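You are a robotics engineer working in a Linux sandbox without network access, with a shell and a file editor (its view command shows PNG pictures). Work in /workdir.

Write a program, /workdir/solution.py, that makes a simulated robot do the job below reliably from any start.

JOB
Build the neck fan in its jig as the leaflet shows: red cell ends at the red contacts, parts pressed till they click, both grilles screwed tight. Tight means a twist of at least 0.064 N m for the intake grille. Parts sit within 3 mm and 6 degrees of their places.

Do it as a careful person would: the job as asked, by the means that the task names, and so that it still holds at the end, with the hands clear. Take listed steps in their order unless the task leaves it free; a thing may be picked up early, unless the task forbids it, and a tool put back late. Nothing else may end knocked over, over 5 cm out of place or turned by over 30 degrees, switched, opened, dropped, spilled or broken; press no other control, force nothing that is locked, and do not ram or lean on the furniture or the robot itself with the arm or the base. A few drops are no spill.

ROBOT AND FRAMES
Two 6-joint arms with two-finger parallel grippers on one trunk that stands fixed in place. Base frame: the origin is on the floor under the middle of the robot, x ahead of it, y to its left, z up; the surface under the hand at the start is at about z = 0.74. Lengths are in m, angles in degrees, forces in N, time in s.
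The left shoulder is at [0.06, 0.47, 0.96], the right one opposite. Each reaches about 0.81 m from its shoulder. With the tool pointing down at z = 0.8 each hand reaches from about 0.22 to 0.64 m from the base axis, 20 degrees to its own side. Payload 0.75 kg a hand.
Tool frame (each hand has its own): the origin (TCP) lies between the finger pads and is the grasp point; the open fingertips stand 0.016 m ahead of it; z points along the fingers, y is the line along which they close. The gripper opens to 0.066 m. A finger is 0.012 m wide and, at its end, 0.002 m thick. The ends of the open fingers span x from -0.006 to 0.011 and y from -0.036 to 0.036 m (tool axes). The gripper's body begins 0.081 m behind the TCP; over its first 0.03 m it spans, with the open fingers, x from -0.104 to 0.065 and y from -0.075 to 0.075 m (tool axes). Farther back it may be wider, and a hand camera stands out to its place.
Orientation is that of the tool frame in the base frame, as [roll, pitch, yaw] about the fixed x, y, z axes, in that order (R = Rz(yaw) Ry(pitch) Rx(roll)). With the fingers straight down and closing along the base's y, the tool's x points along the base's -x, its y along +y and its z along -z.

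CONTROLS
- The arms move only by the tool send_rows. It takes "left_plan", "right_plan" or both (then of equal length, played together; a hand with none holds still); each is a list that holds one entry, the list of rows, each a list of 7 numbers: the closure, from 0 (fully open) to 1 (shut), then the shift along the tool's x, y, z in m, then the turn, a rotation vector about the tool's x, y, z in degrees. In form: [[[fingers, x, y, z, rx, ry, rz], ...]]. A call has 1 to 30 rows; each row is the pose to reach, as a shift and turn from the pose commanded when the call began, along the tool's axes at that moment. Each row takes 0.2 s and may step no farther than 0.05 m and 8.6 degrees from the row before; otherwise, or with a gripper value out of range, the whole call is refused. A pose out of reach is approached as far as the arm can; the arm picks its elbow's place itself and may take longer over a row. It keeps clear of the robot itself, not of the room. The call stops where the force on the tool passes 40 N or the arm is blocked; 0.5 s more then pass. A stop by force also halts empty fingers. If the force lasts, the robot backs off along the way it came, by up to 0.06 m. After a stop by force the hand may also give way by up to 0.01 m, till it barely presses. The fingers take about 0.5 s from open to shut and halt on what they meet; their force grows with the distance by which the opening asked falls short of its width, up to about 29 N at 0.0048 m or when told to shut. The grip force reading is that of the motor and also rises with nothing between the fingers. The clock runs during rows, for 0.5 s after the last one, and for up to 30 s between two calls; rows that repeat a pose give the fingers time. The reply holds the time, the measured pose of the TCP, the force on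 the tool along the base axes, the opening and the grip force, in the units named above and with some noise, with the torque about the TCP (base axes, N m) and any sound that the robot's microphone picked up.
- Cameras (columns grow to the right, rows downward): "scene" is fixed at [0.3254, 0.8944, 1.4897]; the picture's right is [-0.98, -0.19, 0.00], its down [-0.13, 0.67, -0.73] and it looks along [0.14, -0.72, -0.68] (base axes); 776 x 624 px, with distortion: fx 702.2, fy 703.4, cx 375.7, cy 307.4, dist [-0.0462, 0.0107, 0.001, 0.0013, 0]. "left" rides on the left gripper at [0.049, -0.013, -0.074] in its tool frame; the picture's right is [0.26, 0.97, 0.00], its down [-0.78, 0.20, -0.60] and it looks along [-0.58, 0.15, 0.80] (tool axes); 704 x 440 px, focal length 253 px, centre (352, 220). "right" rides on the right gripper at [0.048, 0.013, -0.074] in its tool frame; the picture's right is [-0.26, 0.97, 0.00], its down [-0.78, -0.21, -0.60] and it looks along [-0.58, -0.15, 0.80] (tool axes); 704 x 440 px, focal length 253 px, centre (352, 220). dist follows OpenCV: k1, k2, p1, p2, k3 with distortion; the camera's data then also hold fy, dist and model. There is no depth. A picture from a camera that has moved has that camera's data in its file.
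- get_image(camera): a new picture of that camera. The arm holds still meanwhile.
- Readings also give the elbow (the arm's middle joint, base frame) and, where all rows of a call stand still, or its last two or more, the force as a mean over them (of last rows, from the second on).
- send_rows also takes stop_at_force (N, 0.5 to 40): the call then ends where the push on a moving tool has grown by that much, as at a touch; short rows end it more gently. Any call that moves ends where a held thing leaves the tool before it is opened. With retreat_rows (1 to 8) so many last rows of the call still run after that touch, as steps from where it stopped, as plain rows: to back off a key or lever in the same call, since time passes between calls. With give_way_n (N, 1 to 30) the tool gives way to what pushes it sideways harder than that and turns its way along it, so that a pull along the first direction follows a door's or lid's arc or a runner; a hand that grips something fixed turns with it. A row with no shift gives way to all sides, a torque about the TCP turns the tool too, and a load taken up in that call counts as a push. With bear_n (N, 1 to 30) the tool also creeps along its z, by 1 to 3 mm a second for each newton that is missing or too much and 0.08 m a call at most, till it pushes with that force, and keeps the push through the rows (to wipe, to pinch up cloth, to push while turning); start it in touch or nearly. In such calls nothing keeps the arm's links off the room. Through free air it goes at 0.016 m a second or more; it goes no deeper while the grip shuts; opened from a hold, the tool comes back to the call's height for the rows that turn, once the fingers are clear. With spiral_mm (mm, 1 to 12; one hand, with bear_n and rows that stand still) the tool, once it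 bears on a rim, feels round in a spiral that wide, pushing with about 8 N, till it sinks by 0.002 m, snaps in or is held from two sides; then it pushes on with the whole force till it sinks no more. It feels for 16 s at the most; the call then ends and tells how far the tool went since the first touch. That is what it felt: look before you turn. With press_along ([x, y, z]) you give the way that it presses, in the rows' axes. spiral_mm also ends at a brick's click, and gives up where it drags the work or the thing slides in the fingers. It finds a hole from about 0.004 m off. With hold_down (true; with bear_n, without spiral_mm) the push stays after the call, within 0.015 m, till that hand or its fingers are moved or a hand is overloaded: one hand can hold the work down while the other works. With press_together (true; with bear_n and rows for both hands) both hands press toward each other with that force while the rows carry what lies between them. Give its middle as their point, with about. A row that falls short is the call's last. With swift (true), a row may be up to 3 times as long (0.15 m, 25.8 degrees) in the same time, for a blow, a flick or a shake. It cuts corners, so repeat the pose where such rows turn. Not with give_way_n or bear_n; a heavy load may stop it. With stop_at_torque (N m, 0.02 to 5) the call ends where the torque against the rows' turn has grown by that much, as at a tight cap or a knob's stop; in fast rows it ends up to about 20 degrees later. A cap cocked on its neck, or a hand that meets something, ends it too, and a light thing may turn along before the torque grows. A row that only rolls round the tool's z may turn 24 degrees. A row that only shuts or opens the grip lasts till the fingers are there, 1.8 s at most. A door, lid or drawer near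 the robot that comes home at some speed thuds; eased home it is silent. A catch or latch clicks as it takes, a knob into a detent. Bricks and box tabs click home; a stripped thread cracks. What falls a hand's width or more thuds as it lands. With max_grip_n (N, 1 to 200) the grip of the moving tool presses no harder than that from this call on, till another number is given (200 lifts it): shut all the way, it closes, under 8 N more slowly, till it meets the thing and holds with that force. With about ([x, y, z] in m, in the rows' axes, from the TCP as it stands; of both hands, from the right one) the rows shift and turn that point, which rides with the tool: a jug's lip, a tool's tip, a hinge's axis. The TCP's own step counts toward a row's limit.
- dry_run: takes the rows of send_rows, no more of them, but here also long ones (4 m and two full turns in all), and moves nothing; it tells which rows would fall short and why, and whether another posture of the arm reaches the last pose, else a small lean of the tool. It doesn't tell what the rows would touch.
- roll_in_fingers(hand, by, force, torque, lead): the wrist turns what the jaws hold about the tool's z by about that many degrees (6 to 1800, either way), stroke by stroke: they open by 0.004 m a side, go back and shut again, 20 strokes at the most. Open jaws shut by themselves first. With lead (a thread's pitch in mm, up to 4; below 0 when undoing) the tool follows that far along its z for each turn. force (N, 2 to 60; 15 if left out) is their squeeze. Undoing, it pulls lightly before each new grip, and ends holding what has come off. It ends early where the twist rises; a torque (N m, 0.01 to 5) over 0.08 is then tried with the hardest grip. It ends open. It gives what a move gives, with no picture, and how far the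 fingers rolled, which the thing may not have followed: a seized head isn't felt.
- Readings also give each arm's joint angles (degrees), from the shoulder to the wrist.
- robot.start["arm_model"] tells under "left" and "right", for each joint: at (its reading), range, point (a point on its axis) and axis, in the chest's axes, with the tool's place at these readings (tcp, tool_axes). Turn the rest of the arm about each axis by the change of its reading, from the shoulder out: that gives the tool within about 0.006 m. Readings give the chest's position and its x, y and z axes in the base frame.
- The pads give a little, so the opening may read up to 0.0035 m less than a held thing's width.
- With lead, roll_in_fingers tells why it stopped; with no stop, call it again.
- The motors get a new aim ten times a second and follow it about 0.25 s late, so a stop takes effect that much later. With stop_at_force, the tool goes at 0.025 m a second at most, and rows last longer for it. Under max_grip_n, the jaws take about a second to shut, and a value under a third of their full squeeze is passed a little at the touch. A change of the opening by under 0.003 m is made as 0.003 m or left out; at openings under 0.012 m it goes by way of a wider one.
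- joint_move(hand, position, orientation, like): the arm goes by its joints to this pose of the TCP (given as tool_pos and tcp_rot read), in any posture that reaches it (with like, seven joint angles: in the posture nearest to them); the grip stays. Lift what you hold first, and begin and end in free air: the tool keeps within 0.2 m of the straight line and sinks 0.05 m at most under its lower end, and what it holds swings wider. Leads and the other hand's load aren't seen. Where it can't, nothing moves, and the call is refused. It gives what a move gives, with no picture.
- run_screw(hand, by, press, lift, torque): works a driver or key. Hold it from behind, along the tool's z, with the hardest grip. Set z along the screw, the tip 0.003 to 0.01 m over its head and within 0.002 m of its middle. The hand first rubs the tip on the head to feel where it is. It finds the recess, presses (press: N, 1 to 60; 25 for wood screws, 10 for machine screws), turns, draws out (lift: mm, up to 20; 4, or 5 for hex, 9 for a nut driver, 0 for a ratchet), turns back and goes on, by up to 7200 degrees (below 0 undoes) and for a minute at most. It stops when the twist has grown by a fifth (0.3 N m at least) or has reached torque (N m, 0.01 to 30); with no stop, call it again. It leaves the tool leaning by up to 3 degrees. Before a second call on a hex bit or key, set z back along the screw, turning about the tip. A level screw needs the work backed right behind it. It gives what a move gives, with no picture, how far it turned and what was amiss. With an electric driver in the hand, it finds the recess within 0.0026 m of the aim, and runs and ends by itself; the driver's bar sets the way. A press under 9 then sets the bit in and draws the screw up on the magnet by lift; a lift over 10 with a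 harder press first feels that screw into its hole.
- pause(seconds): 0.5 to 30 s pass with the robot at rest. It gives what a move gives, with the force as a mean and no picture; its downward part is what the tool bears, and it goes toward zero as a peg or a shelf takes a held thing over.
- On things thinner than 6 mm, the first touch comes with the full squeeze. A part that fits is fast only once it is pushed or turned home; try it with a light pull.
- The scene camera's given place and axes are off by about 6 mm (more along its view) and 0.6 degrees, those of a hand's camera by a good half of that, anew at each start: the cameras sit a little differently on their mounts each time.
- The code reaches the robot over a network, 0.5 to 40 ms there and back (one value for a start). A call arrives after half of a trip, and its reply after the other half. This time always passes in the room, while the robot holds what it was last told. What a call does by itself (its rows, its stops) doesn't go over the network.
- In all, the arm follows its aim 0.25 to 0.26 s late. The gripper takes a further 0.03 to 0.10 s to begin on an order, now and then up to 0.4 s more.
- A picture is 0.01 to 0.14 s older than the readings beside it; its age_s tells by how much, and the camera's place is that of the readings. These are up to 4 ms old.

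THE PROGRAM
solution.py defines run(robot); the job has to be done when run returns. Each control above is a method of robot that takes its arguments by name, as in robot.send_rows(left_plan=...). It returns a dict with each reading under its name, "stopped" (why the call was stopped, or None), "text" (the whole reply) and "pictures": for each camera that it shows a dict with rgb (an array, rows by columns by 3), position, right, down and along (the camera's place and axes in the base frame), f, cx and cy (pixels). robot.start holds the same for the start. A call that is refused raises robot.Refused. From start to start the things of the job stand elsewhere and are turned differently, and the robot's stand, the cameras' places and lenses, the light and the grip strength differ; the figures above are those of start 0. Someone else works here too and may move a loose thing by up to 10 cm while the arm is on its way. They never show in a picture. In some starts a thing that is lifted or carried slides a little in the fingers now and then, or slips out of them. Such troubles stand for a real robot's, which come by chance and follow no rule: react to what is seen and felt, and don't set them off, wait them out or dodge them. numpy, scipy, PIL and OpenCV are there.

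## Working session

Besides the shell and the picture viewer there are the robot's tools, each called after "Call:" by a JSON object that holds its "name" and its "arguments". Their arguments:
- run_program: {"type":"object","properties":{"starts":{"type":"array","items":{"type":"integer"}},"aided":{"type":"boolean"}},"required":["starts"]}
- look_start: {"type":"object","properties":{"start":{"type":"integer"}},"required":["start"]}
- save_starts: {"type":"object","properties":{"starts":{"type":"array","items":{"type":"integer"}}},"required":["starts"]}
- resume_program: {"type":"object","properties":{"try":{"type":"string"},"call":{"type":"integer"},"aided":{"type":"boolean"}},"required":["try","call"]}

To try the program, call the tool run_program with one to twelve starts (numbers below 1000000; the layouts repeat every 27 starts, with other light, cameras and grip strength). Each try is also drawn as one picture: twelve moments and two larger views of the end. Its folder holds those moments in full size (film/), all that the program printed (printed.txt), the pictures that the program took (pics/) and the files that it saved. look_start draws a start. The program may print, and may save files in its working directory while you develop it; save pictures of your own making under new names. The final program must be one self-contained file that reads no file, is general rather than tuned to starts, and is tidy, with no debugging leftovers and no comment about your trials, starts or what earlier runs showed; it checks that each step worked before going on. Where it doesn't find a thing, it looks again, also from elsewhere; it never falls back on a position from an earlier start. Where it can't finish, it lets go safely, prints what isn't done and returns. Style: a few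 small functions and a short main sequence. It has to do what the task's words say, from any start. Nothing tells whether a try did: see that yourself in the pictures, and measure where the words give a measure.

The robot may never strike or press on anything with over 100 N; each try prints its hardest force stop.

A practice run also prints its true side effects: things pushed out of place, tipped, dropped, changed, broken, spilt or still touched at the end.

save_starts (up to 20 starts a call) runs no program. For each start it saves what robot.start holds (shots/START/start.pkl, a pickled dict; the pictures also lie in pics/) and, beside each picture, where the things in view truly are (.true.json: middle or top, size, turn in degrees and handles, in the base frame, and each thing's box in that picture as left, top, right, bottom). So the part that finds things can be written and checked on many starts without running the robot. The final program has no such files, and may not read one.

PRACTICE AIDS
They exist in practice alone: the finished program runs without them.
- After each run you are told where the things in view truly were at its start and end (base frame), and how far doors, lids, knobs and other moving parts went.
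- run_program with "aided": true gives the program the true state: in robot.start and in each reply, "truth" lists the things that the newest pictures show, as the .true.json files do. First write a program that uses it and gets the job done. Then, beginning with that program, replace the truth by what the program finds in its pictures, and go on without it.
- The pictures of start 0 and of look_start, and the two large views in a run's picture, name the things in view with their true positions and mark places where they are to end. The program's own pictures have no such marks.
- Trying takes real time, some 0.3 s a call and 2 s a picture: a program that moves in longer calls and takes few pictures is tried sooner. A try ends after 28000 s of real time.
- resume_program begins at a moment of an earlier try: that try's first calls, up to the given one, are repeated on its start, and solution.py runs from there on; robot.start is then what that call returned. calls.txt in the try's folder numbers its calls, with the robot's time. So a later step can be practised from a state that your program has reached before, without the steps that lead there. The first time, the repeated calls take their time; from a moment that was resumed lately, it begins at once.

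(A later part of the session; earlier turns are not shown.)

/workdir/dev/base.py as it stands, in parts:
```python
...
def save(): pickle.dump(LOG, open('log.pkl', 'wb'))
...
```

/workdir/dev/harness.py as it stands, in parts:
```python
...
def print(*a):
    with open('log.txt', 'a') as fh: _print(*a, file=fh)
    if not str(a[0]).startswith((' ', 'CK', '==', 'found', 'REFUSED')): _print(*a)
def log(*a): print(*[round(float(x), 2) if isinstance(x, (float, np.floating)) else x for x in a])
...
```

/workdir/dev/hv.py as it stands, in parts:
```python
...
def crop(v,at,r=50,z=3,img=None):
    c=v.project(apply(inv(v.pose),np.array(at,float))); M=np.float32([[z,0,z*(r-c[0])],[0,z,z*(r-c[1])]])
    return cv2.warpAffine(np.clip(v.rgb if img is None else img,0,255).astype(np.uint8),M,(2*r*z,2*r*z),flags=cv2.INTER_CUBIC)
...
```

View /workdir/v/a.png

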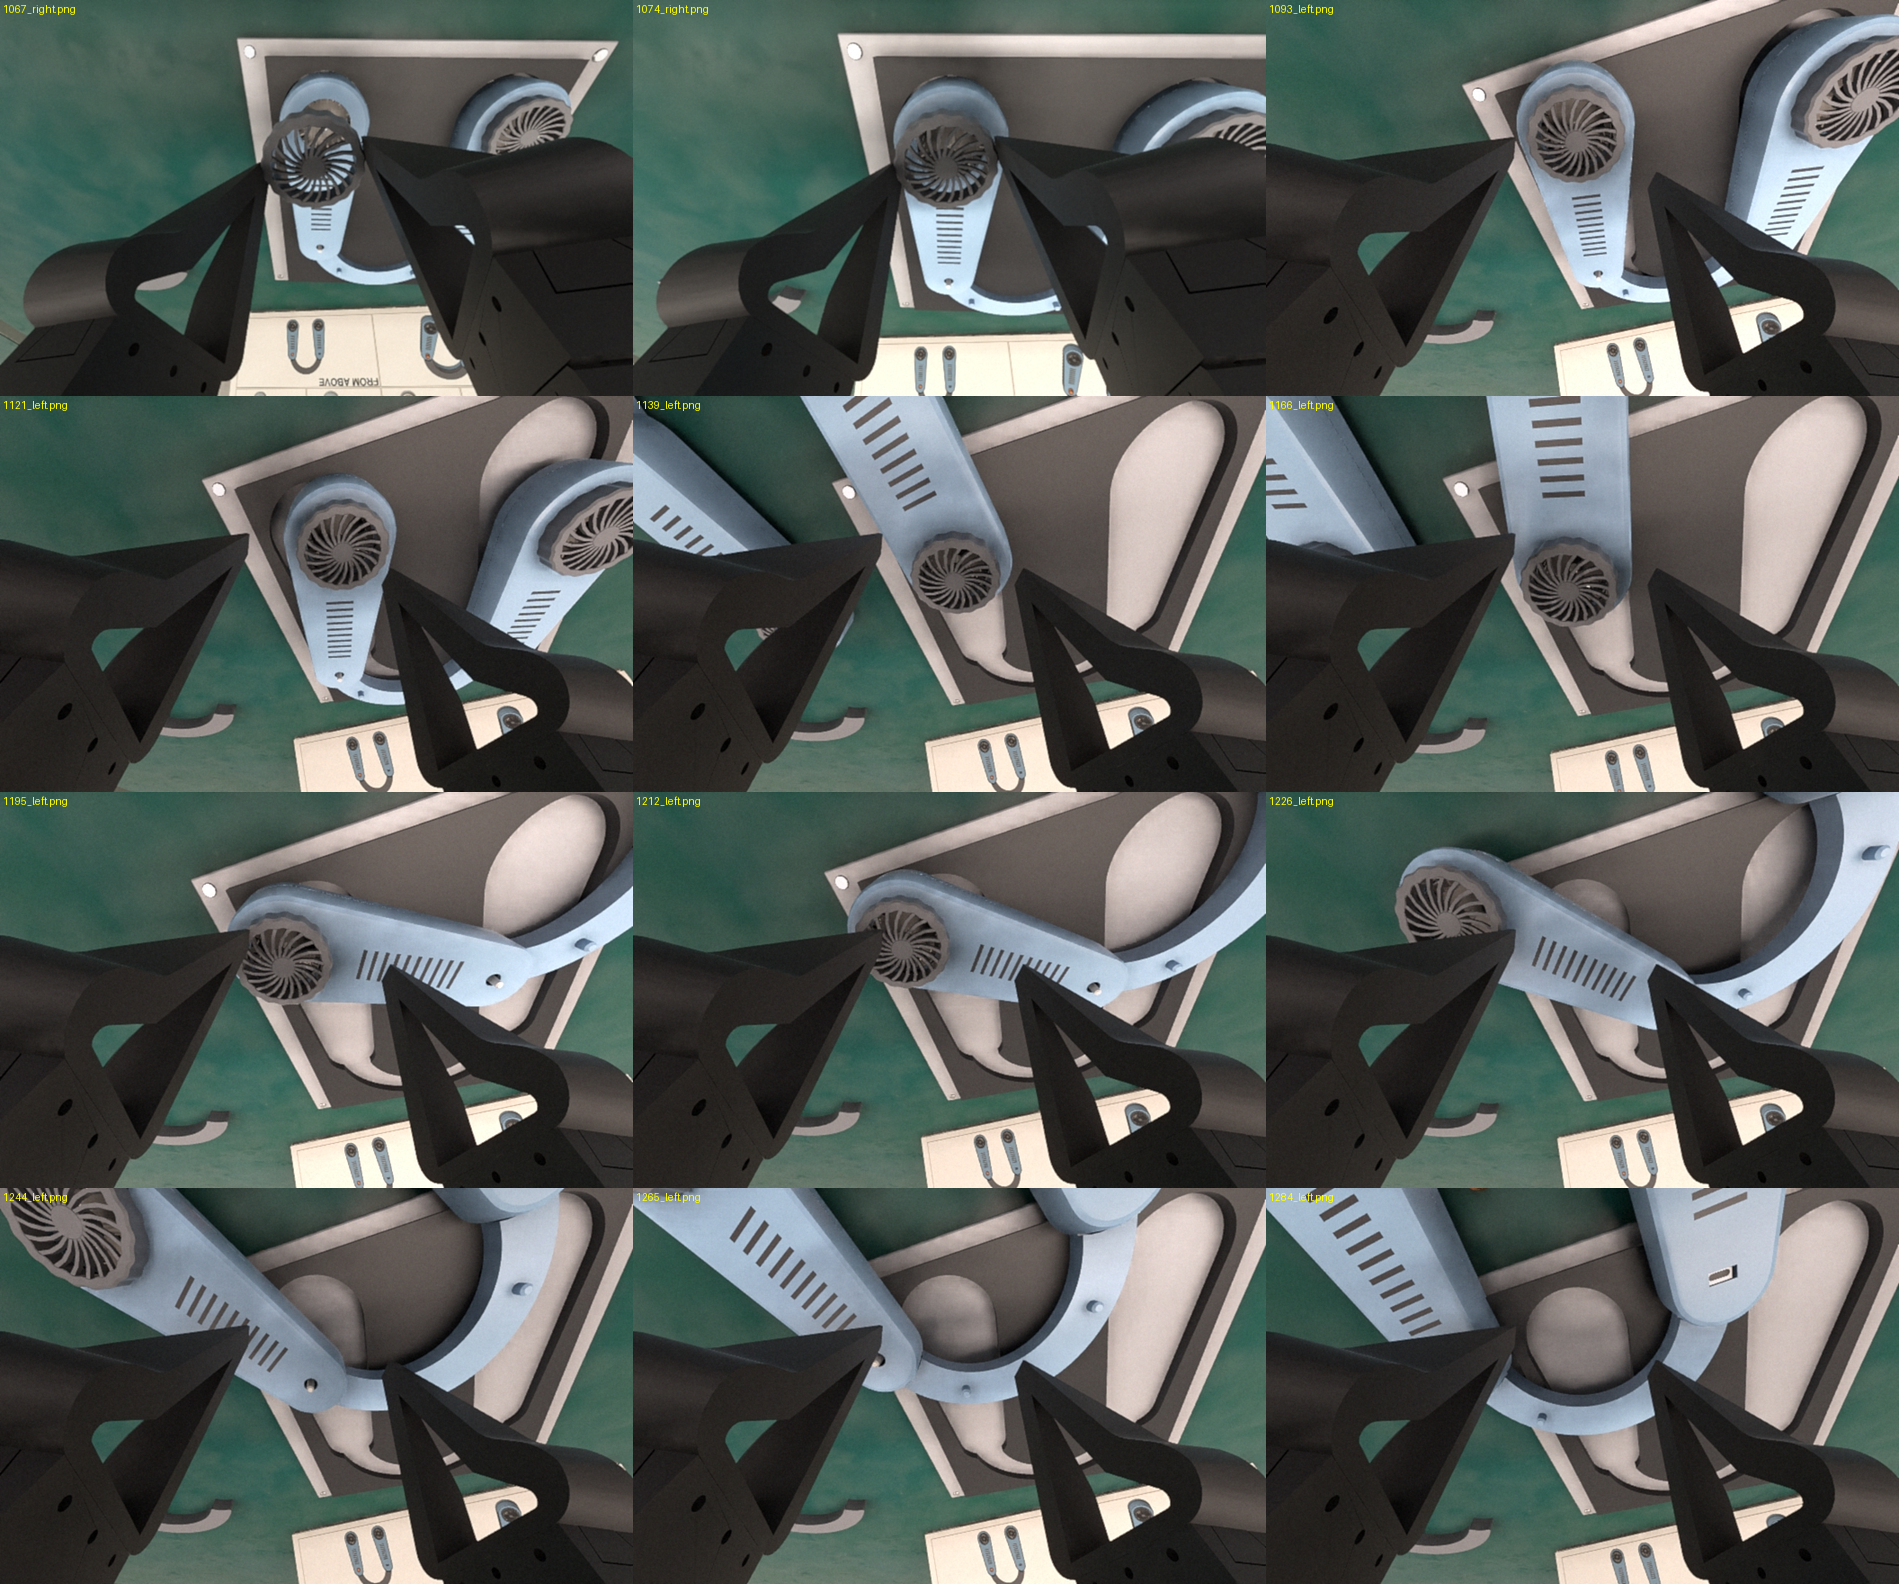

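```bash
cd /workdir/runs/048_start164/pics && python - <<'EOF'
from PIL import Image
fs=[('1074_right',(350,180)),('1093_left',(345,150)),('1121_left',(378,165)),('1139_left',(358,200)),('1166_left',(335,215)),('1195_left',(315,190)),('1226_left',(195,125)),('1244_left',(90,60))]
M=Image.new('RGB',(4*480,2*480))
for k,(f,(x,y)) in enumerate(fs):
    M.paste(Image.open(f+'.png').crop((x-80,y-80,x+80,y+80)).resize((480,480),Image.LANCZOS),((k%4)*480,(k//4)*480))
M.save('/workdir/v/a.png')
EOF
cd /workdir; for r in runs/045_start1*; do echo $r; grep -h "stroke\|twist" $r/log.txt 2>/dev/null| head -0; done; ls runs/045_start138 | head -30; grep -h "stroke\|twist\|regrip" runs/045_start138/log.txt | head -50
```

```text
runs/045_start135
runs/045_start136
runs/045_start138
runs/045_start140
runs/045_start143
runs/045_start144
runs/045_start145
runs/045_start146
runs/045_start149
runs/045_start156
runs/045_start157
runs/045_start161
calls.txt
ck_00_100.pkl
ck_00_57.pkl
ck_01_175.pkl
ck_02_239.pkl
ck_02_280.pkl
ck_03_334.pkl
ck_03_339.pkl
ck_04_410.pkl
ck_05_460.pkl
ck_05_497.pkl
ck_06_543.pkl
ck_06_586.pkl
ck_07_646.pkl
ck_07_685.pkl
ck_08_742.pkl
ck_09_1090.pkl
ck_09_1206.pkl
ck_09_799.pkl
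ck_09_846.pkl
ck_09_963.pkl
ck_10_1319.pkl
ck_10_1360.pkl
ck_11_1514.pkl
ck_12_1672.pkl
ck_12_1719.pkl
ck_13_1780.pkl
film
film.png
hv_342.pkl
  stroke 170 did -168.82 [  44.94   54.79   52.06   -4.39   74.37 -138.97] [ 0.98 65.77 40.29] 45.3 [ 4.4 -3.6  5.2] [-0.44 -0.03  0.11] 
  regrip [-3.05 66.72 39.89] 45.9
  stroke 170 did -169.33 [  44.81   53.82   54.2    -4.39   71.77 -134.25] [ 2.86 66.03 39.2 ] 45.9 [ 5.2 -6.1  4.4] [0.36 0.03 0.06] 
  regrip [-1.5  66.13 41.84] 46.8
  stroke 170 did -169.45 [  44.84   53.9    53.57   -4.45   72.48 -134.94] [ 3.12 65.59 41.57] 46.8 [ 4.7 -3.5  6.9] [-0.28  0.12  0.08] 
  regrip [-0.28 66.62 41.34] 45.9
  stroke 170 did -169.32 [  44.86   53.64   54.24   -4.53   72.03 -134.57] [ 2.43 66.45 40.76] 45.9 [ 2.9 -3.7  6.1] [0.02 0.15 0.09] 
  regrip [-1.31 67.25 39.96] 46.2
  stroke 170 did -169.47 [  44.8    54.4    53.04   -4.67   72.84 -135.12] [ 3.87 66.48 39.21] 45.9 [ 0.2 -0.3  3.2] [-0.18  0.    0.07] 
  regrip [-0.8  65.64 40.29] 46.8
  stroke 170 did -169.82 [  44.94   54.48   52.77   -4.44   73.39 -135.09] [ 1.75 65.55 39.72] 46.8 [ 1.4 -1.   5.6] [-0.23 -0.15  0.04] 
  regrip [-1.59 66.15 42.01] 45.9
  stroke 170 did -61.7 [ 44.5   55.53  50.29  -3.27  75.23 -27.49] [ 0.07 66.51 41.85] 45.3 [-3.6  3.8 -0.4] [-0.08 -0.13 -0.18] stopped in row 9 (left hand): the torque grew by t
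     twist [-0.03 -0.02  0.14] -62.3 [ 0.11 66.62 41.85] 45.3
     twist [0.15 0.03 0.54] -63.79 [ 0.29 66.52 41.76] 45.3
  stroke 80 did -79.08 [ 49.4   63.22  36.48 -11.38  81.13  85.53] [  0.2  -67.81  39.61] 45.6 [-0.1 -3.4  4.1] [ 0.7  -0.23  0.12] 
  regrip [ -0.38 -67.08  41.77] 46.2
  stroke 170 did -169.44 [46.51 63.2  35.83 -2.93 81.3  65.69] [ -0.49 -66.88  41.06] 46.2 [-6.8 -7.5  0.9] [ 0.32 -0.16  0.06] 
  regrip [  0.34 -67.87  40.29] 45.6
  stroke 170 did -169.76 [46.35 64.4  33.87 -2.18 82.82 65.27] [ -1.76 -66.52  38.78] 45.6 [4.7 5.3 6.7] [-0.03  0.14  0.07] 
  regrip [ -1.17 -67.4   40.69] 46.8
  stroke 170 did -169.96 [46.27 64.12 34.28 -2.29 81.99 65.62] [  0.63 -65.81  39.58] 46.8 [3.7 3.2 8.1] [-0.22  0.11  0.08] 
  regrip [  0.73 -67.11  40.15] 46.2
  stroke 170 did -169.63 [46.7  62.76 36.96 -3.14 80.07 65.67] [ -0.85 -65.46  39.75] 46.2 [4.1 3.8 3.6] [-0.24  0.06  0.11] 
  regrip [  0.18 -66.9   39.92] 45.9
  stroke 170 did -169.6 [46.57 64.67 33.23 -2.9  82.87 65.79] [ -0.17 -65.52  39.26] 45.9 [-7.7 -7.8  1.9] [ 0.3  -0.23  0.1 ] 
  regrip [ -0.63 -66.65  39.31] 46.8
  stroke 170 did -155.87 [46.35 64.88 32.66 -2.48 83.32 51.89] [  0.27 -66.59  40.13] 46.8 [-6.7 -7.  -1.6] [-0.13  0.01 -0.18] stopped in row 20 (right hand): the torque grew by
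     twist [-0.16  0.12  0.21] -156.38 [  0.91 -66.01  38.95] 46.8
     twist [ 0.   -0.09  0.62] -157.37 [  0.38 -65.75  38.97] 46.8
```

View /workdir/v/a.png

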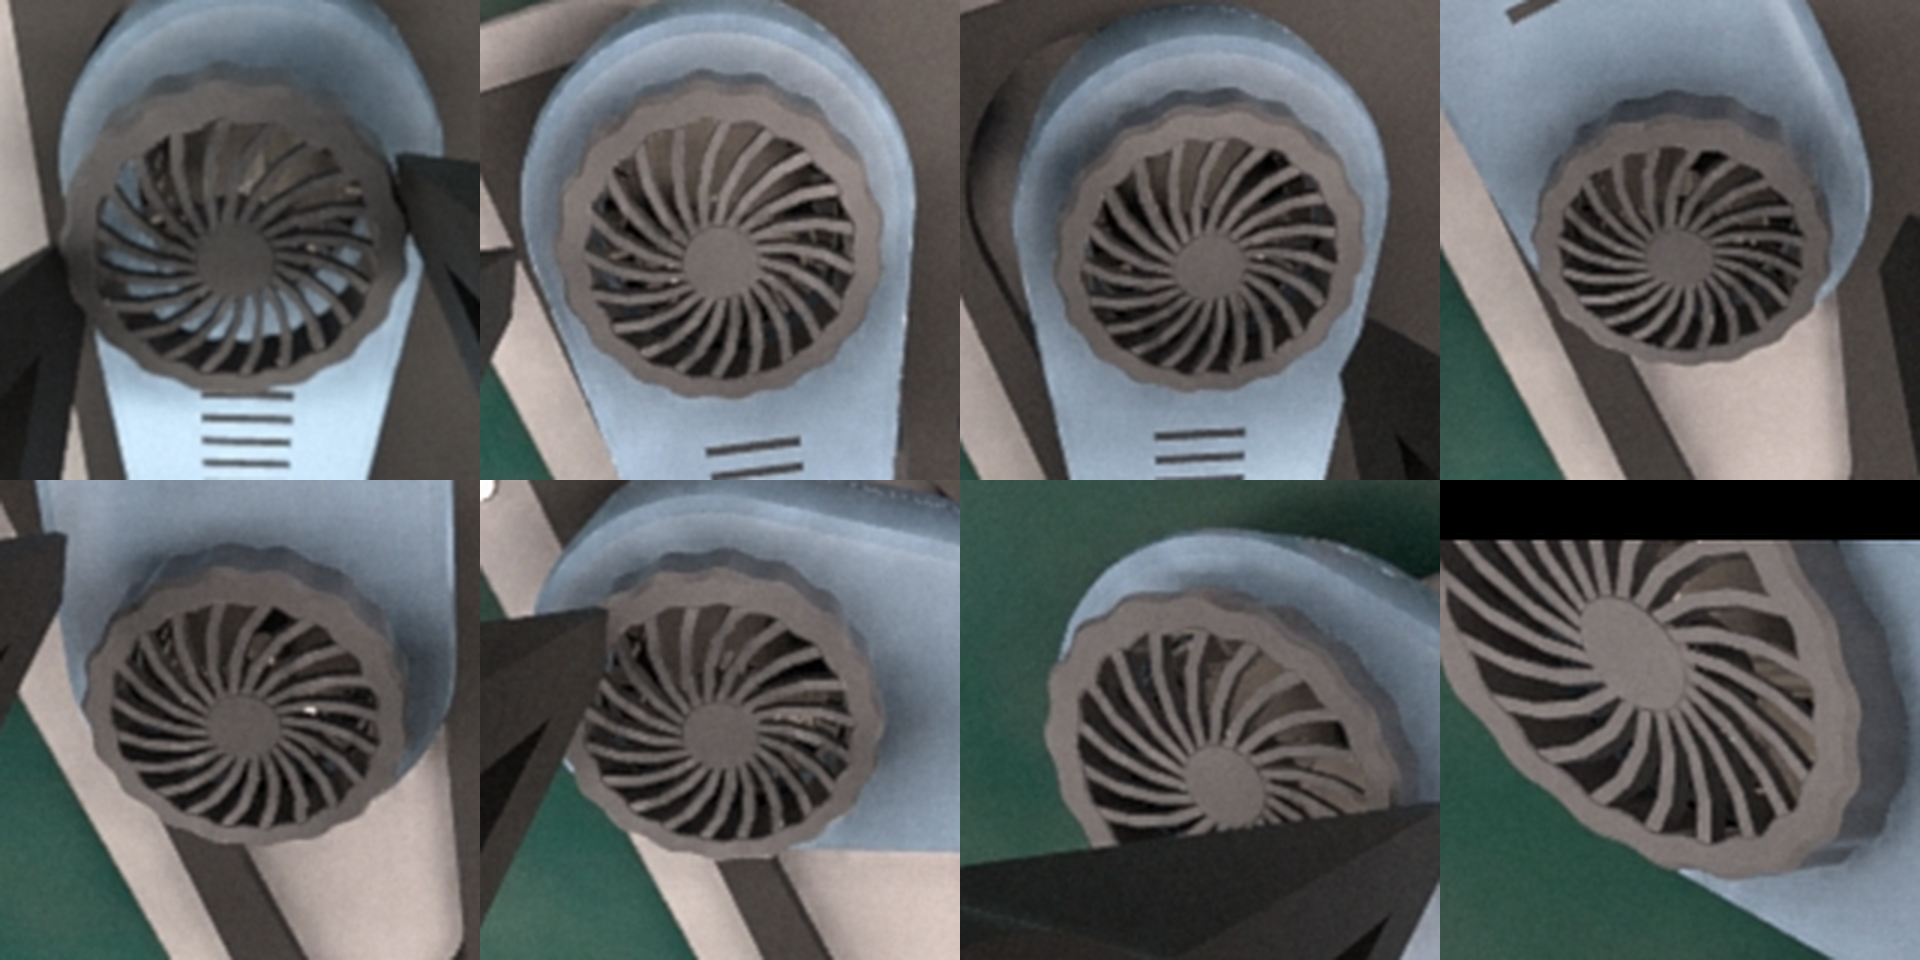

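```bash
cd /workdir && cat dev/harness.py; cat dev/pad1.py | head -60; python - <<'EOF'
import glob,re
import numpy as np
# stroke statistics from dev logs
for f in sorted(glob.glob('/workdir/runs/04[0-7]*/log.txt')):
    L=[l.strip() for l in open(f) if l.strip().startswith(('stroke','twist'))]
    if not L: continue
    out='';tot=0
    for l in L:
        if l.startswith('stroke'):
            t=l.split(); tot+=-float(t[3]); st='stopped' in l
            if st: out+=f' [stop@{tot:.0f} of {t[1]}:{-float(t[3]):.0f}]'; tot=0
        else: out+=' '+l.split('[')[1].split(']')[0].split()[2]
    print(f.split('/')[-2],out)
EOF
```

```text
# ================= development harness
import pickle as _pk, base64 as _b64, zlib as _zl, time as _tm, io as _io
np.set_printoptions(precision=2, suppress=True, linewidth=170)
class Proxy:
    def __init__(s, r, n=0): s.r, s.n, s.start, s.Refused = r, n, r.start, r.Refused
    def __getattr__(s, k):
        f = getattr(s.r, k)
        def g(**kw):
            out = f(**kw); s.n += 1; s.last = out
            for l in out.get('text', '').split('\n'):
                if 'heard' in l and k != 'get_image': print('    [', s.n, l, ']')
            if out.get('stopped') and 'stop_at_torque' not in kw and 'spiral_mm' not in kw: print('    [', s.n, 'STOPPED', str(out['stopped'])[:200], ']')
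            with open('replies.txt', 'a') as fh:
                fh.write(f"#{s.n} {k} {[(a, b) for a, b in kw.items() if 'plan' not in a and a != 'like']} " + out.get('text', '').replace('\n', ' | ') + '\n')
            if k == 'get_image':
                with open('truth.txt', 'a') as fh: fh.write(repr((s.n, kw['camera'], out.get('truth'))) + '\n')
            return out
        return g
class _P(_pk.Pickler):
    def persistent_id(s, o):
        if isinstance(o, Proxy): return 'robot'
        if isinstance(o, Kind): return 'K' + [n for n in KINDS if KINDS[n] is o][0]
        pass
        if isinstance(o, type) and o.__name__ in ('Bench', 'Arm', 'Part', 'Shape', 'View'): return 'C' + o.__name__
def checkpoint(bench, tag):
    r = bench.arms[0].robot
    for a in bench.arms: a.reply = {k: v for k, v in a.reply.items() if k not in ('pictures', 'arm_model')}
    f = _io.BytesIO(); _P(f).dump(bench)
    open(f'ck_{tag}_{r.n}.pkl', 'wb').write(_zl.compress(f.getvalue())); print('CK', tag, r.n)
def restore(robot, blob):
    class U(_pk.Unpickler):
        def persistent_load(s, i): return robot if i == 'robot' else itertools.cycle([(60, -90), (-50, 80), (70, 70), (-40, -80)]) if i == 'cycle' else KINDS[i[1:]] if i[0] == 'K' else globals()[i[1:]]
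    b = U(_io.BytesIO(_zl.decompress(_b64.b64decode(blob)))).load()
    b.gap = 0
    for a in b.arms:
        q = a.q; a.sounds = collections.Counter(); load, a.load = a.load, None; a.read(robot.start); a.load = load; b.gap += np.abs(a.q - q).max()
    if not hasattr(b, 'sounds'): b.sounds = collections.Counter(snap=sum(p.fitted and p.name != 'grille' for p in b.parts))
    for a in b.arms: a.sounds = b.sounds
    for p, st in zip(b.parts, STEPS):
        if not p.fitted: p.goal = shift(*st[1:])
        p.__dict__.setdefault('decoys', []); p.__dict__.setdefault('searches', 0)
    return b
_shots = []
def snap(view, shapes, at, r=70, z=3, text=''):
    c = view.project(apply(inv(view.pose), np.array(at, float)))
    M = np.float32([[z, 0, z * (r - c[0])], [0, z, z * (r - c[1])]])
    img = cv2.warpAffine(np.clip(view.rgb, 0, 255).astype(np.uint8), M, (2 * r * z, 2 * r * z), flags=cv2.INTER_CUBIC)
    for k, S in enumerate(shapes):
        oth = sum([view.hand] + [O.at(inv(view.pose)) for O in shapes if O is not S])
        for p in visible_edges(view, S, inv(view.pose), oth, 1200)[1]: cv2.circle(img, tuple(np.int32(np.round(M @ [*p, 1]))), 0, [(255, 0, 255), (255, 255, 0), (0, 255, 255)][k], -1)
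    cv2.putText(img, f'{len(_shots)} {text}', (3, 14), 0, .5, (255, 255, 255)); print('    snap', len(_shots)); _shots.append(1)
    cv2.imwrite(f'snap_{len(_shots) - 1:03d}.png', img[:, :, ::-1])
_print = print
def print(*a):
    with open('log.txt', 'a') as fh: _print(*a, file=fh)
    if not str(a[0]).startswith((' ', 'CK', '==', 'found', 'REFUSED')): _print(*a)
def log(*a): print(*[round(float(x), 2) if isinstance(x, (float, np.floating)) else x for x in a])
def said(arm):
    return ' | '.join(l for l in arm.reply['text'].split('\n') if not l.startswith(('left_', 'right_', 'chest', 'left joints', 'right joints')))
_run=run
def run(robot):
    robot = Proxy(robot, 0); t0 = _tm.time(); c0 = _tm.process_time()
    if not BLOBS: _run(robot)
    else:
        robot.n, bench = min(((n, restore(robot, blob)) for n, blob in BLOBS), key=lambda x: x[1].gap); print('resumed', robot.n, bench.gap)
        try:
            for part in [p for p in bench.parts if not p.fitted][:MORE]: install(bench, part)
        except Trouble as trouble: print('Stopped', trouble)
        withdraw(bench); print('undone', [p.name for p in bench.parts if not p.fitted])
    print('wall %.0f cpu %.0f' % (_tm.time() - t0, _tm.process_time() - c0))
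def checkviews(bench, part, views):
    r = bench.arms[0].robot
    for a in bench.arms: a.reply = {k: v for k, v in a.reply.items() if k not in ('pictures', 'arm_model')}
    vs = []
    for v in views:
        w = View.__new__(View); w.__dict__ = dict(v.__dict__); w.rgb = np.clip(v.rgb, 0, 255).astype(np.uint8); vs.append(w)
    f = _io.BytesIO(); _P(f).dump((bench, bench.parts.index(part), vs))
    open(f'hv_{r.n}.pkl', 'wb').write(_zl.compress(f.getvalue()))

def press_at(bench, part, x, y, opening, yaws, how='press'):
    poses = part.goal @ np.array([hold(x, y, 14.5, yaw, tilt) for yaw in yaws for tilt in TILTS])
    costs = np.array([strain(arm, poses, opening, Relief(bench.scene(without=part))) for arm in bench.arms])
    if costs.min() == np.inf:
        log('  unreachable'); return False
    side, best = np.unravel_index(costs.argmin(), costs.shape)
    arm, pose = bench.arms[side], poses[best]
    bench.travel(arm, arm.joints(shift(z=HOVER) @ pose))
    shell = sight_shell(bench, arm, arm.view(*arm.photograph()))
    arm.open_to(opening)
    lower(arm, shell @ pose, 8)
    h = lower(arm, shell @ pose, -6, 2)
    log('  at', arm.side, lean(pose), arm.miss(shell @ pose))
    if how == 'spiral':
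        arm.spiral(18); log('  spiral', arm.miss(shell @ pose), arm.force)
    press(arm, 33)
    arm.ease()
    rise(arm)
    arm.photograph()
    return arm.clicked

def _run(robot):
    bench = Bench(robot)
    get_bearings(bench)
    part = bench.parts[12]
    install(bench, part)
    A = range(0, 360, 15)
    ways = [('wide', -15.4, 0, 66, (0, 180)), ('middle', -6, 0, 0, A), ('leftpeg', -15.4, 42.5, 0, A), ('rightpeg', -15.4, -42.5, 0, A), ('spiral', -3, 0, 0, A, 'spiral')]
    k = int(abs(robot.start['left_tool_pos'][0]) * 1e4) % 3
    ways = [ways[0:5], ways[1:5] + ways[:1], ways[2:5] + ways[:2]][k]
    for name, *a in ways:
        if any(arm.clicked for arm in bench.arms): break
        print('TRY', name)
        print('RESULT', name, press_at(bench, part, *a))
    withdraw(bench)
042_start108  [stop@1073 of 170:54] 0.17 0.19 0.5 [stop@1077 of 170:69] 0.39
042_start109  [stop@1079 of 170:111] 0.22 0.5
042_start116  [stop@1081 of 170:62] 0.24 0.59 [stop@1078 of 170:120] 0.19 0.4
042_start117  [stop@1076 of 170:68] 0.3 0.71 [stop@999 of 110:91] 0.19 0.13 0.13 0.13 0.1 [stop@81 of 110:81] 0.08 0.08 0.17 0.13 0.07 [stop@242 of 110:23] 0.19 0.25 0.31
042_start118  [stop@1081 of 170:72] 0.19 0.73 [stop@1087 of 120:79] 0.56
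042_start120  [stop@1060 of 170:52] 0.19 0.57 [stop@1079 of 170:70] 0.38
042_start130  [stop@1084 of 170:76] 0.2 0.74 [stop@1070 of 120:63] 0.78
042_start134  [stop@1081 of 170:74] 0.33 [stop@1093 of 170:156] 0.06 0.06 0.1 0.13 0.14 [stop@26 of 170:26] 0.12 0.15 0.09 0.1 0.12 [stop@3 of 170:3] 0.11 0.13 0.09 0.13 0.15 [stop@5 of 170:5] 0.14 0.09 0.1 0.12 0.17 [stop@226 of 170:157] 0.11 0.12 0.1 -0.01 0.11 [stop@56 of 170:56] 0.19 0.17 0.2 0.83
043_start117  [stop@1069 of 110:52] 0.23 0.97
045_start135  [stop@1080 of 170:63] 0.23 1.03 [stop@1080 of 170:72] 0.17 0.79
045_start136  [stop@1080 of 170:62] 0.17 0.53 [stop@1064 of 170:55] 0.15 0.57
045_start138  [stop@1078 of 170:62] 0.14 0.54 [stop@1083 of 170:156] 0.21 0.62
045_start140  [stop@1082 of 170:64] 0.21 0.77 [stop@1075 of 170:67] 0.14 0.16 0.43
045_start143  [stop@1083 of 170:65] 0.16 0.45 [stop@1083 of 170:147] 0.4
045_start144  [stop@1074 of 170:65] 0.19 0.19 0.28 0.73 [stop@1077 of 110:72] 0.22 0.37
045_start145  [stop@1081 of 170:72] 0.21 0.71 [stop@1077 of 120:89] 0.13 0.63
045_start146  [stop@1060 of 170:44] 0.21 0.53 [stop@1086 of 90:47] 0.13 0.9
045_start149  [stop@1082 of 170:73] 0.17 0.44 [stop@763 of 120:3] 0.15 0.57 [stop@329 of 120:89] 0.29 0.93
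045_start156  [stop@1072 of 170:53] 0.15 0.19 0.16 0.18 0.83 [stop@1104 of 130:16] 0.19 0.63
045_start157  [stop@1078 of 170:60] 0.17 0.14 0.44 [stop@1088 of 120:72] 0.15 0.79
045_start161  [stop@1100 of 170:94] 0.21 0.17 0.38 [stop@1080 of 170:141] 0.09 0.32
```

```bash
cd /workdir && grep -h "stroke\|twist\|regrip" runs/045_start149/log.txt | tail -32 | cut -c1-170; echo; grep -h "stroke\|twist\|regrip" runs/042_start134/log.txt | sed -n '27,80p' | cut -c1-170
```

```text
  stroke 170 did -169.8 [  39.6    44.7    72.05    0.01   61.   -167.52] [ 1.55 66.43 38.77] 45.4 [-2.8  1.9  5.6] [ 0.12 -0.13  0.08] 
  regrip [-1.24 68.45 41.03] 46.4
  stroke 170 did -169.83 [  39.43   44.45   72.15    0.29   60.79 -167.92] [ 2.65 66.26 40.55] 46.4 [-3.7  1.8  1.4] [-0.03 -0.16  0.04] 
  regrip [-0.25 67.63 38.24] 46.7
  stroke 170 did -72.79 [ 39.76  45.61  70.46   0.32  62.04 -70.78] [ 0.57 67.03 37.88] 46.6 [-2.8  2.1 -1.5] [-0.2  -0.22 -0.16] stopped in row 10 (left hand): the torqu
     twist [0.02 0.11 0.17] -73.69 [ 0.85 67.02 37.78] 46.6
     twist [ 0.01 -0.05  0.44] -75.19 [ 0.91 66.98 37.77] 46.6
  stroke 40 did -39.8 [52.05 65.43 31.7  -9.52 73.66 47.27] [  1.07 -65.21  41.55] 45.9 [-6.3 -8.2  3.3] [0.24 0.02 0.08] 
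  regrip [ -0.33 -65.66  41.45] 46.6
  stroke 120 did -120.22 [ 44.5   64.78  33.34  15.04  73.64 -66.44] [ -1.48 -68.12  40.94] 46.6 [-9.1  8.4  2.7] [-0.11 -0.49  0.06] 
  regrip [ -0.84 -66.34  42.22] 46.6
  stroke 120 did -120.17 [ 44.53  65.39  32.07  14.86  74.74 -65.82] [ -1.85 -67.65  40.88] 46.6 [-11.2  13.5   5.9] [-0.05 -0.31  0.08] 
  regrip [ -1.08 -66.92  40.36] 46.6
  stroke 120 did -120.19 [ 44.95  65.5   31.87  13.64  74.66 -65.38] [ -1.74 -67.96  39.74] 46.6 [-7.7  9.6  7.5] [ 0.01 -0.22  0.03] 
  regrip [ -1.67 -66.99  38.03] 46.6
  stroke 120 did -119.71 [ 44.65  65.15  33.1   14.32  73.69 -65.56] [ -1.29 -67.08  37.55] 46.6 [-10.2  11.4   3.9] [-0.05 -0.21  0.06] 
  regrip [  0.96 -66.68  43.61] 46.6
  stroke 120 did -120.19 [ 44.52  65.04  32.48  15.04  74.33 -65.7 ] [ -1.54 -68.58  42.65] 46.6 [-11.8  12.1   4.2] [ 0.08 -0.2   0.07] 
  regrip [  0.63 -66.76  41.05] 45.9
  stroke 120 did -120.07 [ 44.68  65.24  32.37  14.41  74.1  -65.3 ] [ -0.88 -68.54  40.62] 45.8 [-11.4  11.8   3.1] [ 0.01 -0.36  0.08] 
  regrip [ -0.42 -66.71  32.89] 61.0
  stroke 120 did -2.58 [ 53.59  65.19  33.79 -13.71  72.97  66.38] [ -2.02 -66.92  33.38] 61.0 [-5.7  9.3 -0.5] [-0.03 -0.04 -0.99] stopped in row 2 (left hand): the torq
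     twist [0.54 0.2  0.15] -2.56 [ -1.93 -66.87  32.35] 60.6
     twist [0.21 0.03 0.57] -3.72 [ -1.75 -66.88  32.3 ] 60.6
  regrip [ -0.04 -66.97  42.97] 45.6
  stroke 120 did -120.01 [ 44.66  62.99  36.61  14.77  71.38 -66.38] [ -2.15 -67.76  42.47] 45.4 [-8.9 10.9  6.3] [-0.02 -0.23  0.07] 
  regrip [ -2.03 -66.74  40.72] 45.4
  stroke 120 did -119.84 [ 44.62  65.34  32.4   14.47  74.34 -65.51] [ -1.45 -67.38  39.36] 45.4 [-12.9  14.7   6.4] [ 0.01 -0.23  0.05] 
  regrip [ -1.08 -66.69  39.37] 45.4
  stroke 120 did -89.46 [ 46.51  57.27  48.55   9.21  59.64 -34.15] [ -0.68 -67.45  38.99] 45.4 [ 4.2 -4.   0.2] [ 0.16  0.14 -0.12] stopped in row 12 (left hand): the to
     twist [-0.19  0.13  0.29] -89.93 [ -1.37 -67.07  38.9 ] 45.4
     twist [-0.04 -0.27  0.93] -91.36 [ -2.07 -66.27  39.15] 45.4

  stroke 170 did -155.62 [54.59 63.23 34.1  -2.07 79.4  48.77] [ -3.86 -62.76  47.66] 45.6 [-6.7 -8.5 -0.7] [ 0.08 -0.1  -0.14] stopped in row 20 (right hand): the torque
     twist [-0.17 -0.11  0.06] -157.1 45.6
     twist [-0.04 -0.09  0.06] -159.4 45.6
     twist [ 0.04 -0.03  0.1 ] -162.1 45.6
     twist [ 0.04 -0.04  0.13] -164.5 45.6
     twist [-0.03  0.01  0.14] -166.79 45.6
  regrip [ -1.14 -66.49  35.63] 60.8
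  stroke 170 did -26.41 [ 54.59  64.61  33.77  -1.12  79.27 -80.34] [ -3.07 -64.55  35.12] 60.8 [3.7 6.7 1.4] [-0.11 -0.01 -0.23] stopped in row 4 (right hand): the torqu
     twist [-0.17  0.15  0.12] -27.71 60.8
     twist [-0.08  0.1   0.15] -30.02 60.8
     twist [-0.04  0.13  0.09] -32.72 60.8
     twist [-0.06  0.1   0.1 ] -35.32 60.8
     twist [-0.22  0.39  0.12] -37.54 60.8
  regrip [  0.64 -66.18  43.08] 45.6
  stroke 170 did -3.21 [  54.43   63.98   33.46   -1.58   80.03 -103.27] [  0.64 -65.15  43.22] 45.6 [0.2 2.7 1. ] [-0.11 -0.01 -0.17] stopped in row 3 (right hand): the 
     twist [ 0.05 -0.03  0.11] -4.8 45.6
     twist [ 0.11 -0.04  0.13] -7.11 45.6
     twist [ 0.04 -0.03  0.09] -9.82 45.6
     twist [0.01 0.15 0.13] -12.12 45.6
     twist [0.   0.11 0.15] -14.82 45.6
  regrip [  1.45 -66.65  42.94] 45.6
  stroke 170 did -4.99 [  54.42   64.16   33.14   -1.93   80.14 -101.93] [  1.99 -65.69  42.99] 45.6 [3.6 6.  3.3] [-0.24  0.05 -0.18] stopped in row 3 (right hand): the 
     twist [-0.17  0.24  0.14] -6.49 45.6
     twist [-0.02 -0.06  0.09] -9.0 45.6
     twist [0.03 0.07 0.1 ] -11.59 45.6
     twist [0.07 0.08 0.12] -14.09 45.6
     twist [ 0.16 -0.25  0.17] -16.4 45.6
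  regrip [  3.27 -67.47  42.86] 45.6
  stroke 70 did -69.12 [  41.86   61.49   45.05   30.4    78.11 -102.75] [ -1.77 -59.08  46.4 ] 45.6 [-4.7  4.7  8.4] [-0.04 -0.03  0.22] 
  regrip [  0.3  -69.26  43.71] 45.6
  stroke 170 did -156.61 [54.38 62.61 36.27 -2.24 78.31 49.65] [ -3.87 -67.42  42.82] 45.6 [ -7.9 -10.1  -1.2] [-0.16 -0.08 -0.05] stopped in row 21 (right hand): the tor
     twist [-0.13 -0.04  0.11] -158.09 45.6
     twist [-0.06  0.04  0.12] -160.39 45.6
     twist [-0.11  0.15  0.1 ] -162.99 45.6
     twist [-0.03 -0.09 -0.01] -165.58 45.6
     twist [-0.02 -0.02  0.11] -167.88 45.6
  regrip [  2.8  -65.84  41.62] 46.4
  stroke 170 did -55.59 [ 55.01  62.51  37.62  -3.62  76.43 -50.77] [ -0.55 -68.43  36.95] 45.6 [ 2.8  3.4 -1. ] [-0.23  0.12 -0.13] stopped in row 9 (right hand): the to
     twist [-0.07  0.14  0.19] -56.69 45.6
     twist [-0.24  0.14  0.17] -59.09 45.6
     twist [-0.16  0.15  0.2 ] -61.69 45.6
     twist [0.12 0.01 0.83] -62.8 45.6
```

```bash
cd /workdir && cat > solution.py <<'EOF'
def show(tag, r):
    print(tag, {k: r[k] for k in r if k.startswith('left') and 'elbow' not in k}, r.get('stopped'))
    for l in r['text'].split('\n'):
        if not l.startswith(('left', 'right', 'chest')): print('    ', l[:300])
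def run(robot):
    show('start', robot.start)
    for cam in ('left', 'scene'):
        r = robot.get_image(camera=cam)
        for t in r.get('truth') or []: print('   ', t)
    for k in range(4):
        r = robot.send_rows(left_plan=[[[1, 0, 0, 0, 0, 0, 1], [1, 0, 0, 0, 0, 0, 2]]], about=[0.0032, 0, 0.0164])
        show('twist', r)
    for cam in ('left', 'scene'):
        r = robot.get_image(camera=cam)
        for t in r.get('truth') or []: print('   ', t)
EOF
```

```text
(no output)
```

Call:
{"name": "resume_program", "arguments": {"try": "048_start164", "call": 1042, "aided": true}}

```text
start 164: the program ran to its end; ended at 1594 s after 8 calls; force stops 0; side effects: neck cover2 is still touched; neck grille2 is still touched; picture: runs/049_start164/film.png
truly, at the start (base frame, m): blower motor middle [0.502, -0.107, 0.745], turned 146.0 degrees; white impeller middle [0.324, -0.132, 0.749], turned 173.0 degrees; purple cell middle [0.31, 0.344, 0.754], turned -92.0 degrees; charge board middle [0.361, 0.248, 0.748], turned -135.0 degrees; socket cover middle [0.505, 0.26, 0.749], turned -90.0 degrees; intake grille middle [0.488, -0.166, 0.745], turned -92.0 degrees; blower motor middle [0.302, -0.211, 0.745], turned -140.0 degrees; white impeller middle [0.411, -0.204, 0.749], turned 155.0 degrees; purple cell middle [0.308, 0.3, 0.754], turned -92.0 degrees; switch board middle [0.252, -0.275, 0.746], turned -100.0 degrees; button cover middle [0.454, 0.423, 0.749], turned -118.0 degrees; intake grille middle [0.337, -0.318, 0.745], turned -15.0 degrees; orange button middle [0.281, -0.018, 0.745], turned 13.0 degrees; neck pad middle [0.577, -0.243, 0.747], turned -102.0 degrees; neck fan shell middle [0.454, 0.07, 0.765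], turned -90.0 degrees; cell cradle middle [0.309, 0.323, 0.744], turned -92.0 degrees
truly, at the end (base frame, m): socket cover middle [0.44, 0.134, 0.774], turned -102.0 degrees; intake grille middle [0.387, 0.144, 0.788], turned -131.0 degrees; white impeller middle [0.361, 0.015, 0.769], turned 103.0 degrees; button cover middle [0.414, 0.004, 0.774], turned -101.0 degrees; intake grille middle [0.361, 0.015, 0.79], turned -152.0 degrees; orange button middle [0.281, -0.018, 0.745], turned 13.0 degrees; neck pad middle [0.577, -0.243, 0.747], turned -102.0 degrees; neck fan shell middle [0.456, 0.063, 0.772], turned -102.0 degrees; cell cradle middle [0.309, 0.322, 0.744], turned -92.0 degrees; leaflet middle [0.75, 0.095, 0.873], turned -83.0 degrees

    {'name': 'cell cradle', 'centre': [0.309, 0.322, 0.744], 'size': [0.088, 0.048, 0.008], 'yaw': -92.0, 'tilt': 0, 'foot_top_z': [0.74, 0.747]}
    {'name': 'leaflet', 'centre': [0.75, 0.095, 0.873], 'size': [0.42, 0.193, 0.265], 'yaw': -83.0, 'tilt': 0, 'foot_top_z': [0.74, 1.005]}
    {'name': 'blower motor', 'centre': [0.387, 0.144, 0.763], 'size': [0.022, 0.022, 0.01], 'yaw': -104.0, 'tilt': 0, 'foot_top_z': [0.758, 0.768]}
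    {'name': 'white impeller', 'centre': [0.387, 0.144, 0.769], 'size': [0.044, 0.044, 0.019], 'yaw': -168.0, 'tilt': 0, 'foot_top_z': [0.76, 0.778]}
    {'name': 'charge board', 'centre': [0.504, 0.121, 0.771], 'size': [0.023, 0.019, 0.016], 'yaw': -102.0, 'tilt': 0, 'foot_top_z': [0.763, 0.779]}
    {'name': 'socket cover', 'centre': [0.44, 0.134, 0.774], 'size': [0.062, 0.171, 0.019], 'yaw': -102.0, 'tilt': 0, 'foot_top_z': [0.764, 0.783]}
    {'name': 'intake grille', 'centre': [0.387, 0.144, 0.788], 'size': [0.048, 0.048, 0.01], 'yaw': -131.0, 'tilt': 0, 'foot_top_z': [0.783, 0.793]}
    {'name': 'blower motor', 'centre': [0.361, 0.015, 0.763], 'size': [0.022, 0.022, 0.01], 'yaw': 105.0, 'tilt': 0, 'foot_top_z': [0.758, 0.768]}
    {'name': 'white impeller', 'centre': [0.361, 0.015, 0.769], 'size': [0.044, 0.044, 0.019], 'yaw': 103.0, 'tilt': 0, 'foot_top_z': [0.76, 0.778]}
    {'name': 'switch board', 'centre': [0.477, -0.009, 0.776], 'size': [0.023, 0.019, 0.026], 'yaw': 78.0, 'tilt': 0, 'foot_top_z': [0.763, 0.789]}
    {'name': 'button cover', 'centre': [0.414, 0.004, 0.774], 'size': [0.062, 0.171, 0.019], 'yaw': -101.0, 'tilt': 0, 'foot_top_z': [0.764, 0.783]}
    {'name': 'intake grille', 'centre': [0.361, 0.015, 0.79], 'size': [0.048, 0.048, 0.01], 'yaw': -152.0, 'tilt': 0, 'foot_top_z': [0.785, 0.795]}
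    {'name': 'orange button', 'centre': [0.281, -0.018, 0.745], 'size': [0.014, 0.014, 0.01], 'yaw': 13.0, 'tilt': 0, 'foot_top_z': [0.74, 0.75]}
    {'name': 'neck pad', 'centre': [0.577, -0.243, 0.747], 'size': [0.148, 0.059, 0.014], 'yaw': -102.0, 'tilt': 0, 'foot_top_z': [0.74, 0.754]}
    {'name': 'neck fan shell', 'centre': [0.456, 0.063, 0.772], 'size': [0.194, 0.229, 0.034], 'yaw': -102.0, 'tilt': 0, 'foot_top_z': [0.755, 0.789]}
    {'name': 'cell cradle', 'centre': [0.309, 0.322, 0.744], 'size': [0.088, 0.048, 0.008], 'yaw': -92.0, 'tilt': 0, 'foot_top_z': [0.74, 0.747]}
    {'name': 'leaflet', 'centre': [0.75, 0.095, 0.873], 'size': [0.42, 0.193, 0.265], 'yaw': -83.0, 'tilt': 0, 'foot_top_z': [0.74, 1.005]}
```

```bash
cd /workdir && grep -v "'name'" runs/049_start164/printed.txt | cut -c1-420; grep "shell\|grille\|cover" runs/049_start164/printed.txt | head -12 | cut -c1-200; python dev/final.py >/dev/null; ls runs/049_start164/pics
```

```text
start {'left_tool_pos': [0.3706, -0.0028, 0.7986], 'left_tcp_rot': [177.8, -0.2, 118.5], 'left_force': [1.1, -1.1, 0.8], 'left_moment': [0.0, 0.04, -0.11], 'left_gripper_width': 0.0411, 'left_finger_force': 29.8, 'left_joint angles': [57.5, 54.5, 0.0, 52.4, -2.3, 73.1, -3.5], "left joints allow a turn about the tool's z of": [170.0, -170.0]} stopped in row 5 (left hand): the torque grew by the amount asked; the comma
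     t: 1590.4
     stopped in row 5 (left hand): the torque grew by the amount asked; the commanded pose is now the measured one
twist {'left_tool_pos': [0.3701, -0.002, 0.7987], 'left_tcp_rot': [177.9, -0.5, 117.3], 'left_force': [-3.0, 4.0, -0.6], 'left_moment': [-0.06, -0.17, 0.08], 'left_gripper_width': 0.0411, 'left_finger_force': 29.5, 'left_joint angles': [57.5, 54.5, 0.0, 52.4, -2.2, 73.4, -4.6], "left joints allow a turn about the tool's z of": [170.0, -180.0]} None
     t: 1591.4
twist {'left_tool_pos': [0.3702, -0.0024, 0.7987], 'left_tcp_rot': [177.9, -0.4, 115.7], 'left_force': [0.9, -3.2, 1.3], 'left_moment': [0.16, 0.03, 0.12], 'left_gripper_width': 0.0411, 'left_finger_force': 29.5, 'left_joint angles': [57.5, 54.5, 0.0, 52.4, -2.2, 73.2, -6.2], "left joints allow a turn about the tool's z of": [160.0, -180.0]} None
     t: 1592.4
twist {'left_tool_pos': [0.3697, -0.0018, 0.7987], 'left_tcp_rot': [178.0, -0.7, 113.6], 'left_force': [-1.6, 2.2, 0.2], 'left_moment': [0.02, -0.06, 0.16], 'left_gripper_width': 0.0411, 'left_finger_force': 29.5, 'left_joint angles': [57.5, 54.5, 0.0, 52.4, -2.2, 73.5, -8.3], "left joints allow a turn about the tool's z of": [160.0, -180.0]} None
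     t: 1593.3
twist {'left_tool_pos': [0.3699, -0.0024, 0.7986], 'left_tcp_rot': [177.9, -0.6, 111.5], 'left_force': [3.1, -6.3, 3.2], 'left_moment': [0.17, 0.07, 0.17], 'left_gripper_width': 0.0411, 'left_finger_force': 29.8, 'left_joint angles': [57.5, 54.5, 0.0, 52.5, -2.2, 73.3, -10.4], "left joints allow a turn about the tool's z of": [160.0, -180.0]} None
     t: 1594.2
    {'name': 'socket cover', 'centre': [0.438, 0.133, 0.774], 'size': [0.062, 0.171, 0.019], 'yaw': -101.0, 'tilt': 0, 'foot_top_z': [0.764, 0.783]}
    {'name': 'intake grille', 'centre': [0.385, 0.143, 0.788], 'size': [0.048, 0.048, 0.01], 'yaw': -131.0, 'tilt': 0, 'foot_top_z': [0.783, 0.793]}
    {'name': 'button cover', 'centre': [0.413, 0.003, 0.774], 'size': [0.062, 0.171, 0.019], 'yaw': -101.0, 'tilt': 0, 'foot_top_z': [0.764, 0.783]}
    {'name': 'intake grille', 'centre': [0.359, 0.014, 0.79], 'size': [0.048, 0.048, 0.01], 'yaw': -145.0, 'tilt': 0, 'foot_top_z': [0.785, 0.795]}
    {'name': 'neck fan shell', 'centre': [0.454, 0.063, 0.772], 'size': [0.194, 0.229, 0.034], 'yaw': -101.0, 'tilt': 0, 'foot_top_z': [0.755, 0.789]}
    {'name': 'socket cover', 'centre': [0.438, 0.133, 0.774], 'size': [0.062, 0.171, 0.019], 'yaw': -101.0, 'tilt': 0, 'foot_top_z': [0.764, 0.783]}
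    {'name': 'intake grille', 'centre': [0.385, 0.143, 0.788], 'size': [0.048, 0.048, 0.01], 'yaw': -131.0, 'tilt': 0, 'foot_top_z': [0.783, 0.793]}
    {'name': 'button cover', 'centre': [0.413, 0.003, 0.774], 'size': [0.062, 0.171, 0.019], 'yaw': -101.0, 'tilt': 0, 'foot_top_z': [0.764, 0.783]}
    {'name': 'intake grille', 'centre': [0.359, 0.014, 0.79], 'size': [0.048, 0.048, 0.01], 'yaw': -145.0, 'tilt': 0, 'foot_top_z': [0.785, 0.795]}
    {'name': 'neck fan shell', 'centre': [0.454, 0.063, 0.772], 'size': [0.194, 0.229, 0.034], 'yaw': -101.0, 'tilt': 0, 'foot_top_z': [0.755, 0.789]}
    {'name': 'socket cover', 'centre': [0.44, 0.134, 0.774], 'size': [0.062, 0.171, 0.019], 'yaw': -102.0, 'tilt': 0, 'foot_top_z': [0.764, 0.783]}
    {'name': 'intake grille', 'centre': [0.387, 0.144, 0.788], 'size': [0.048, 0.048, 0.01], 'yaw': -131.0, 'tilt': 0, 'foot_top_z': [0.783, 0.793]}
1105_left.json
1105_left.png
1106_scene.json
1106_scene.png
1111_left.json
1111_left.png
1112_scene.json
1112_scene.png
```

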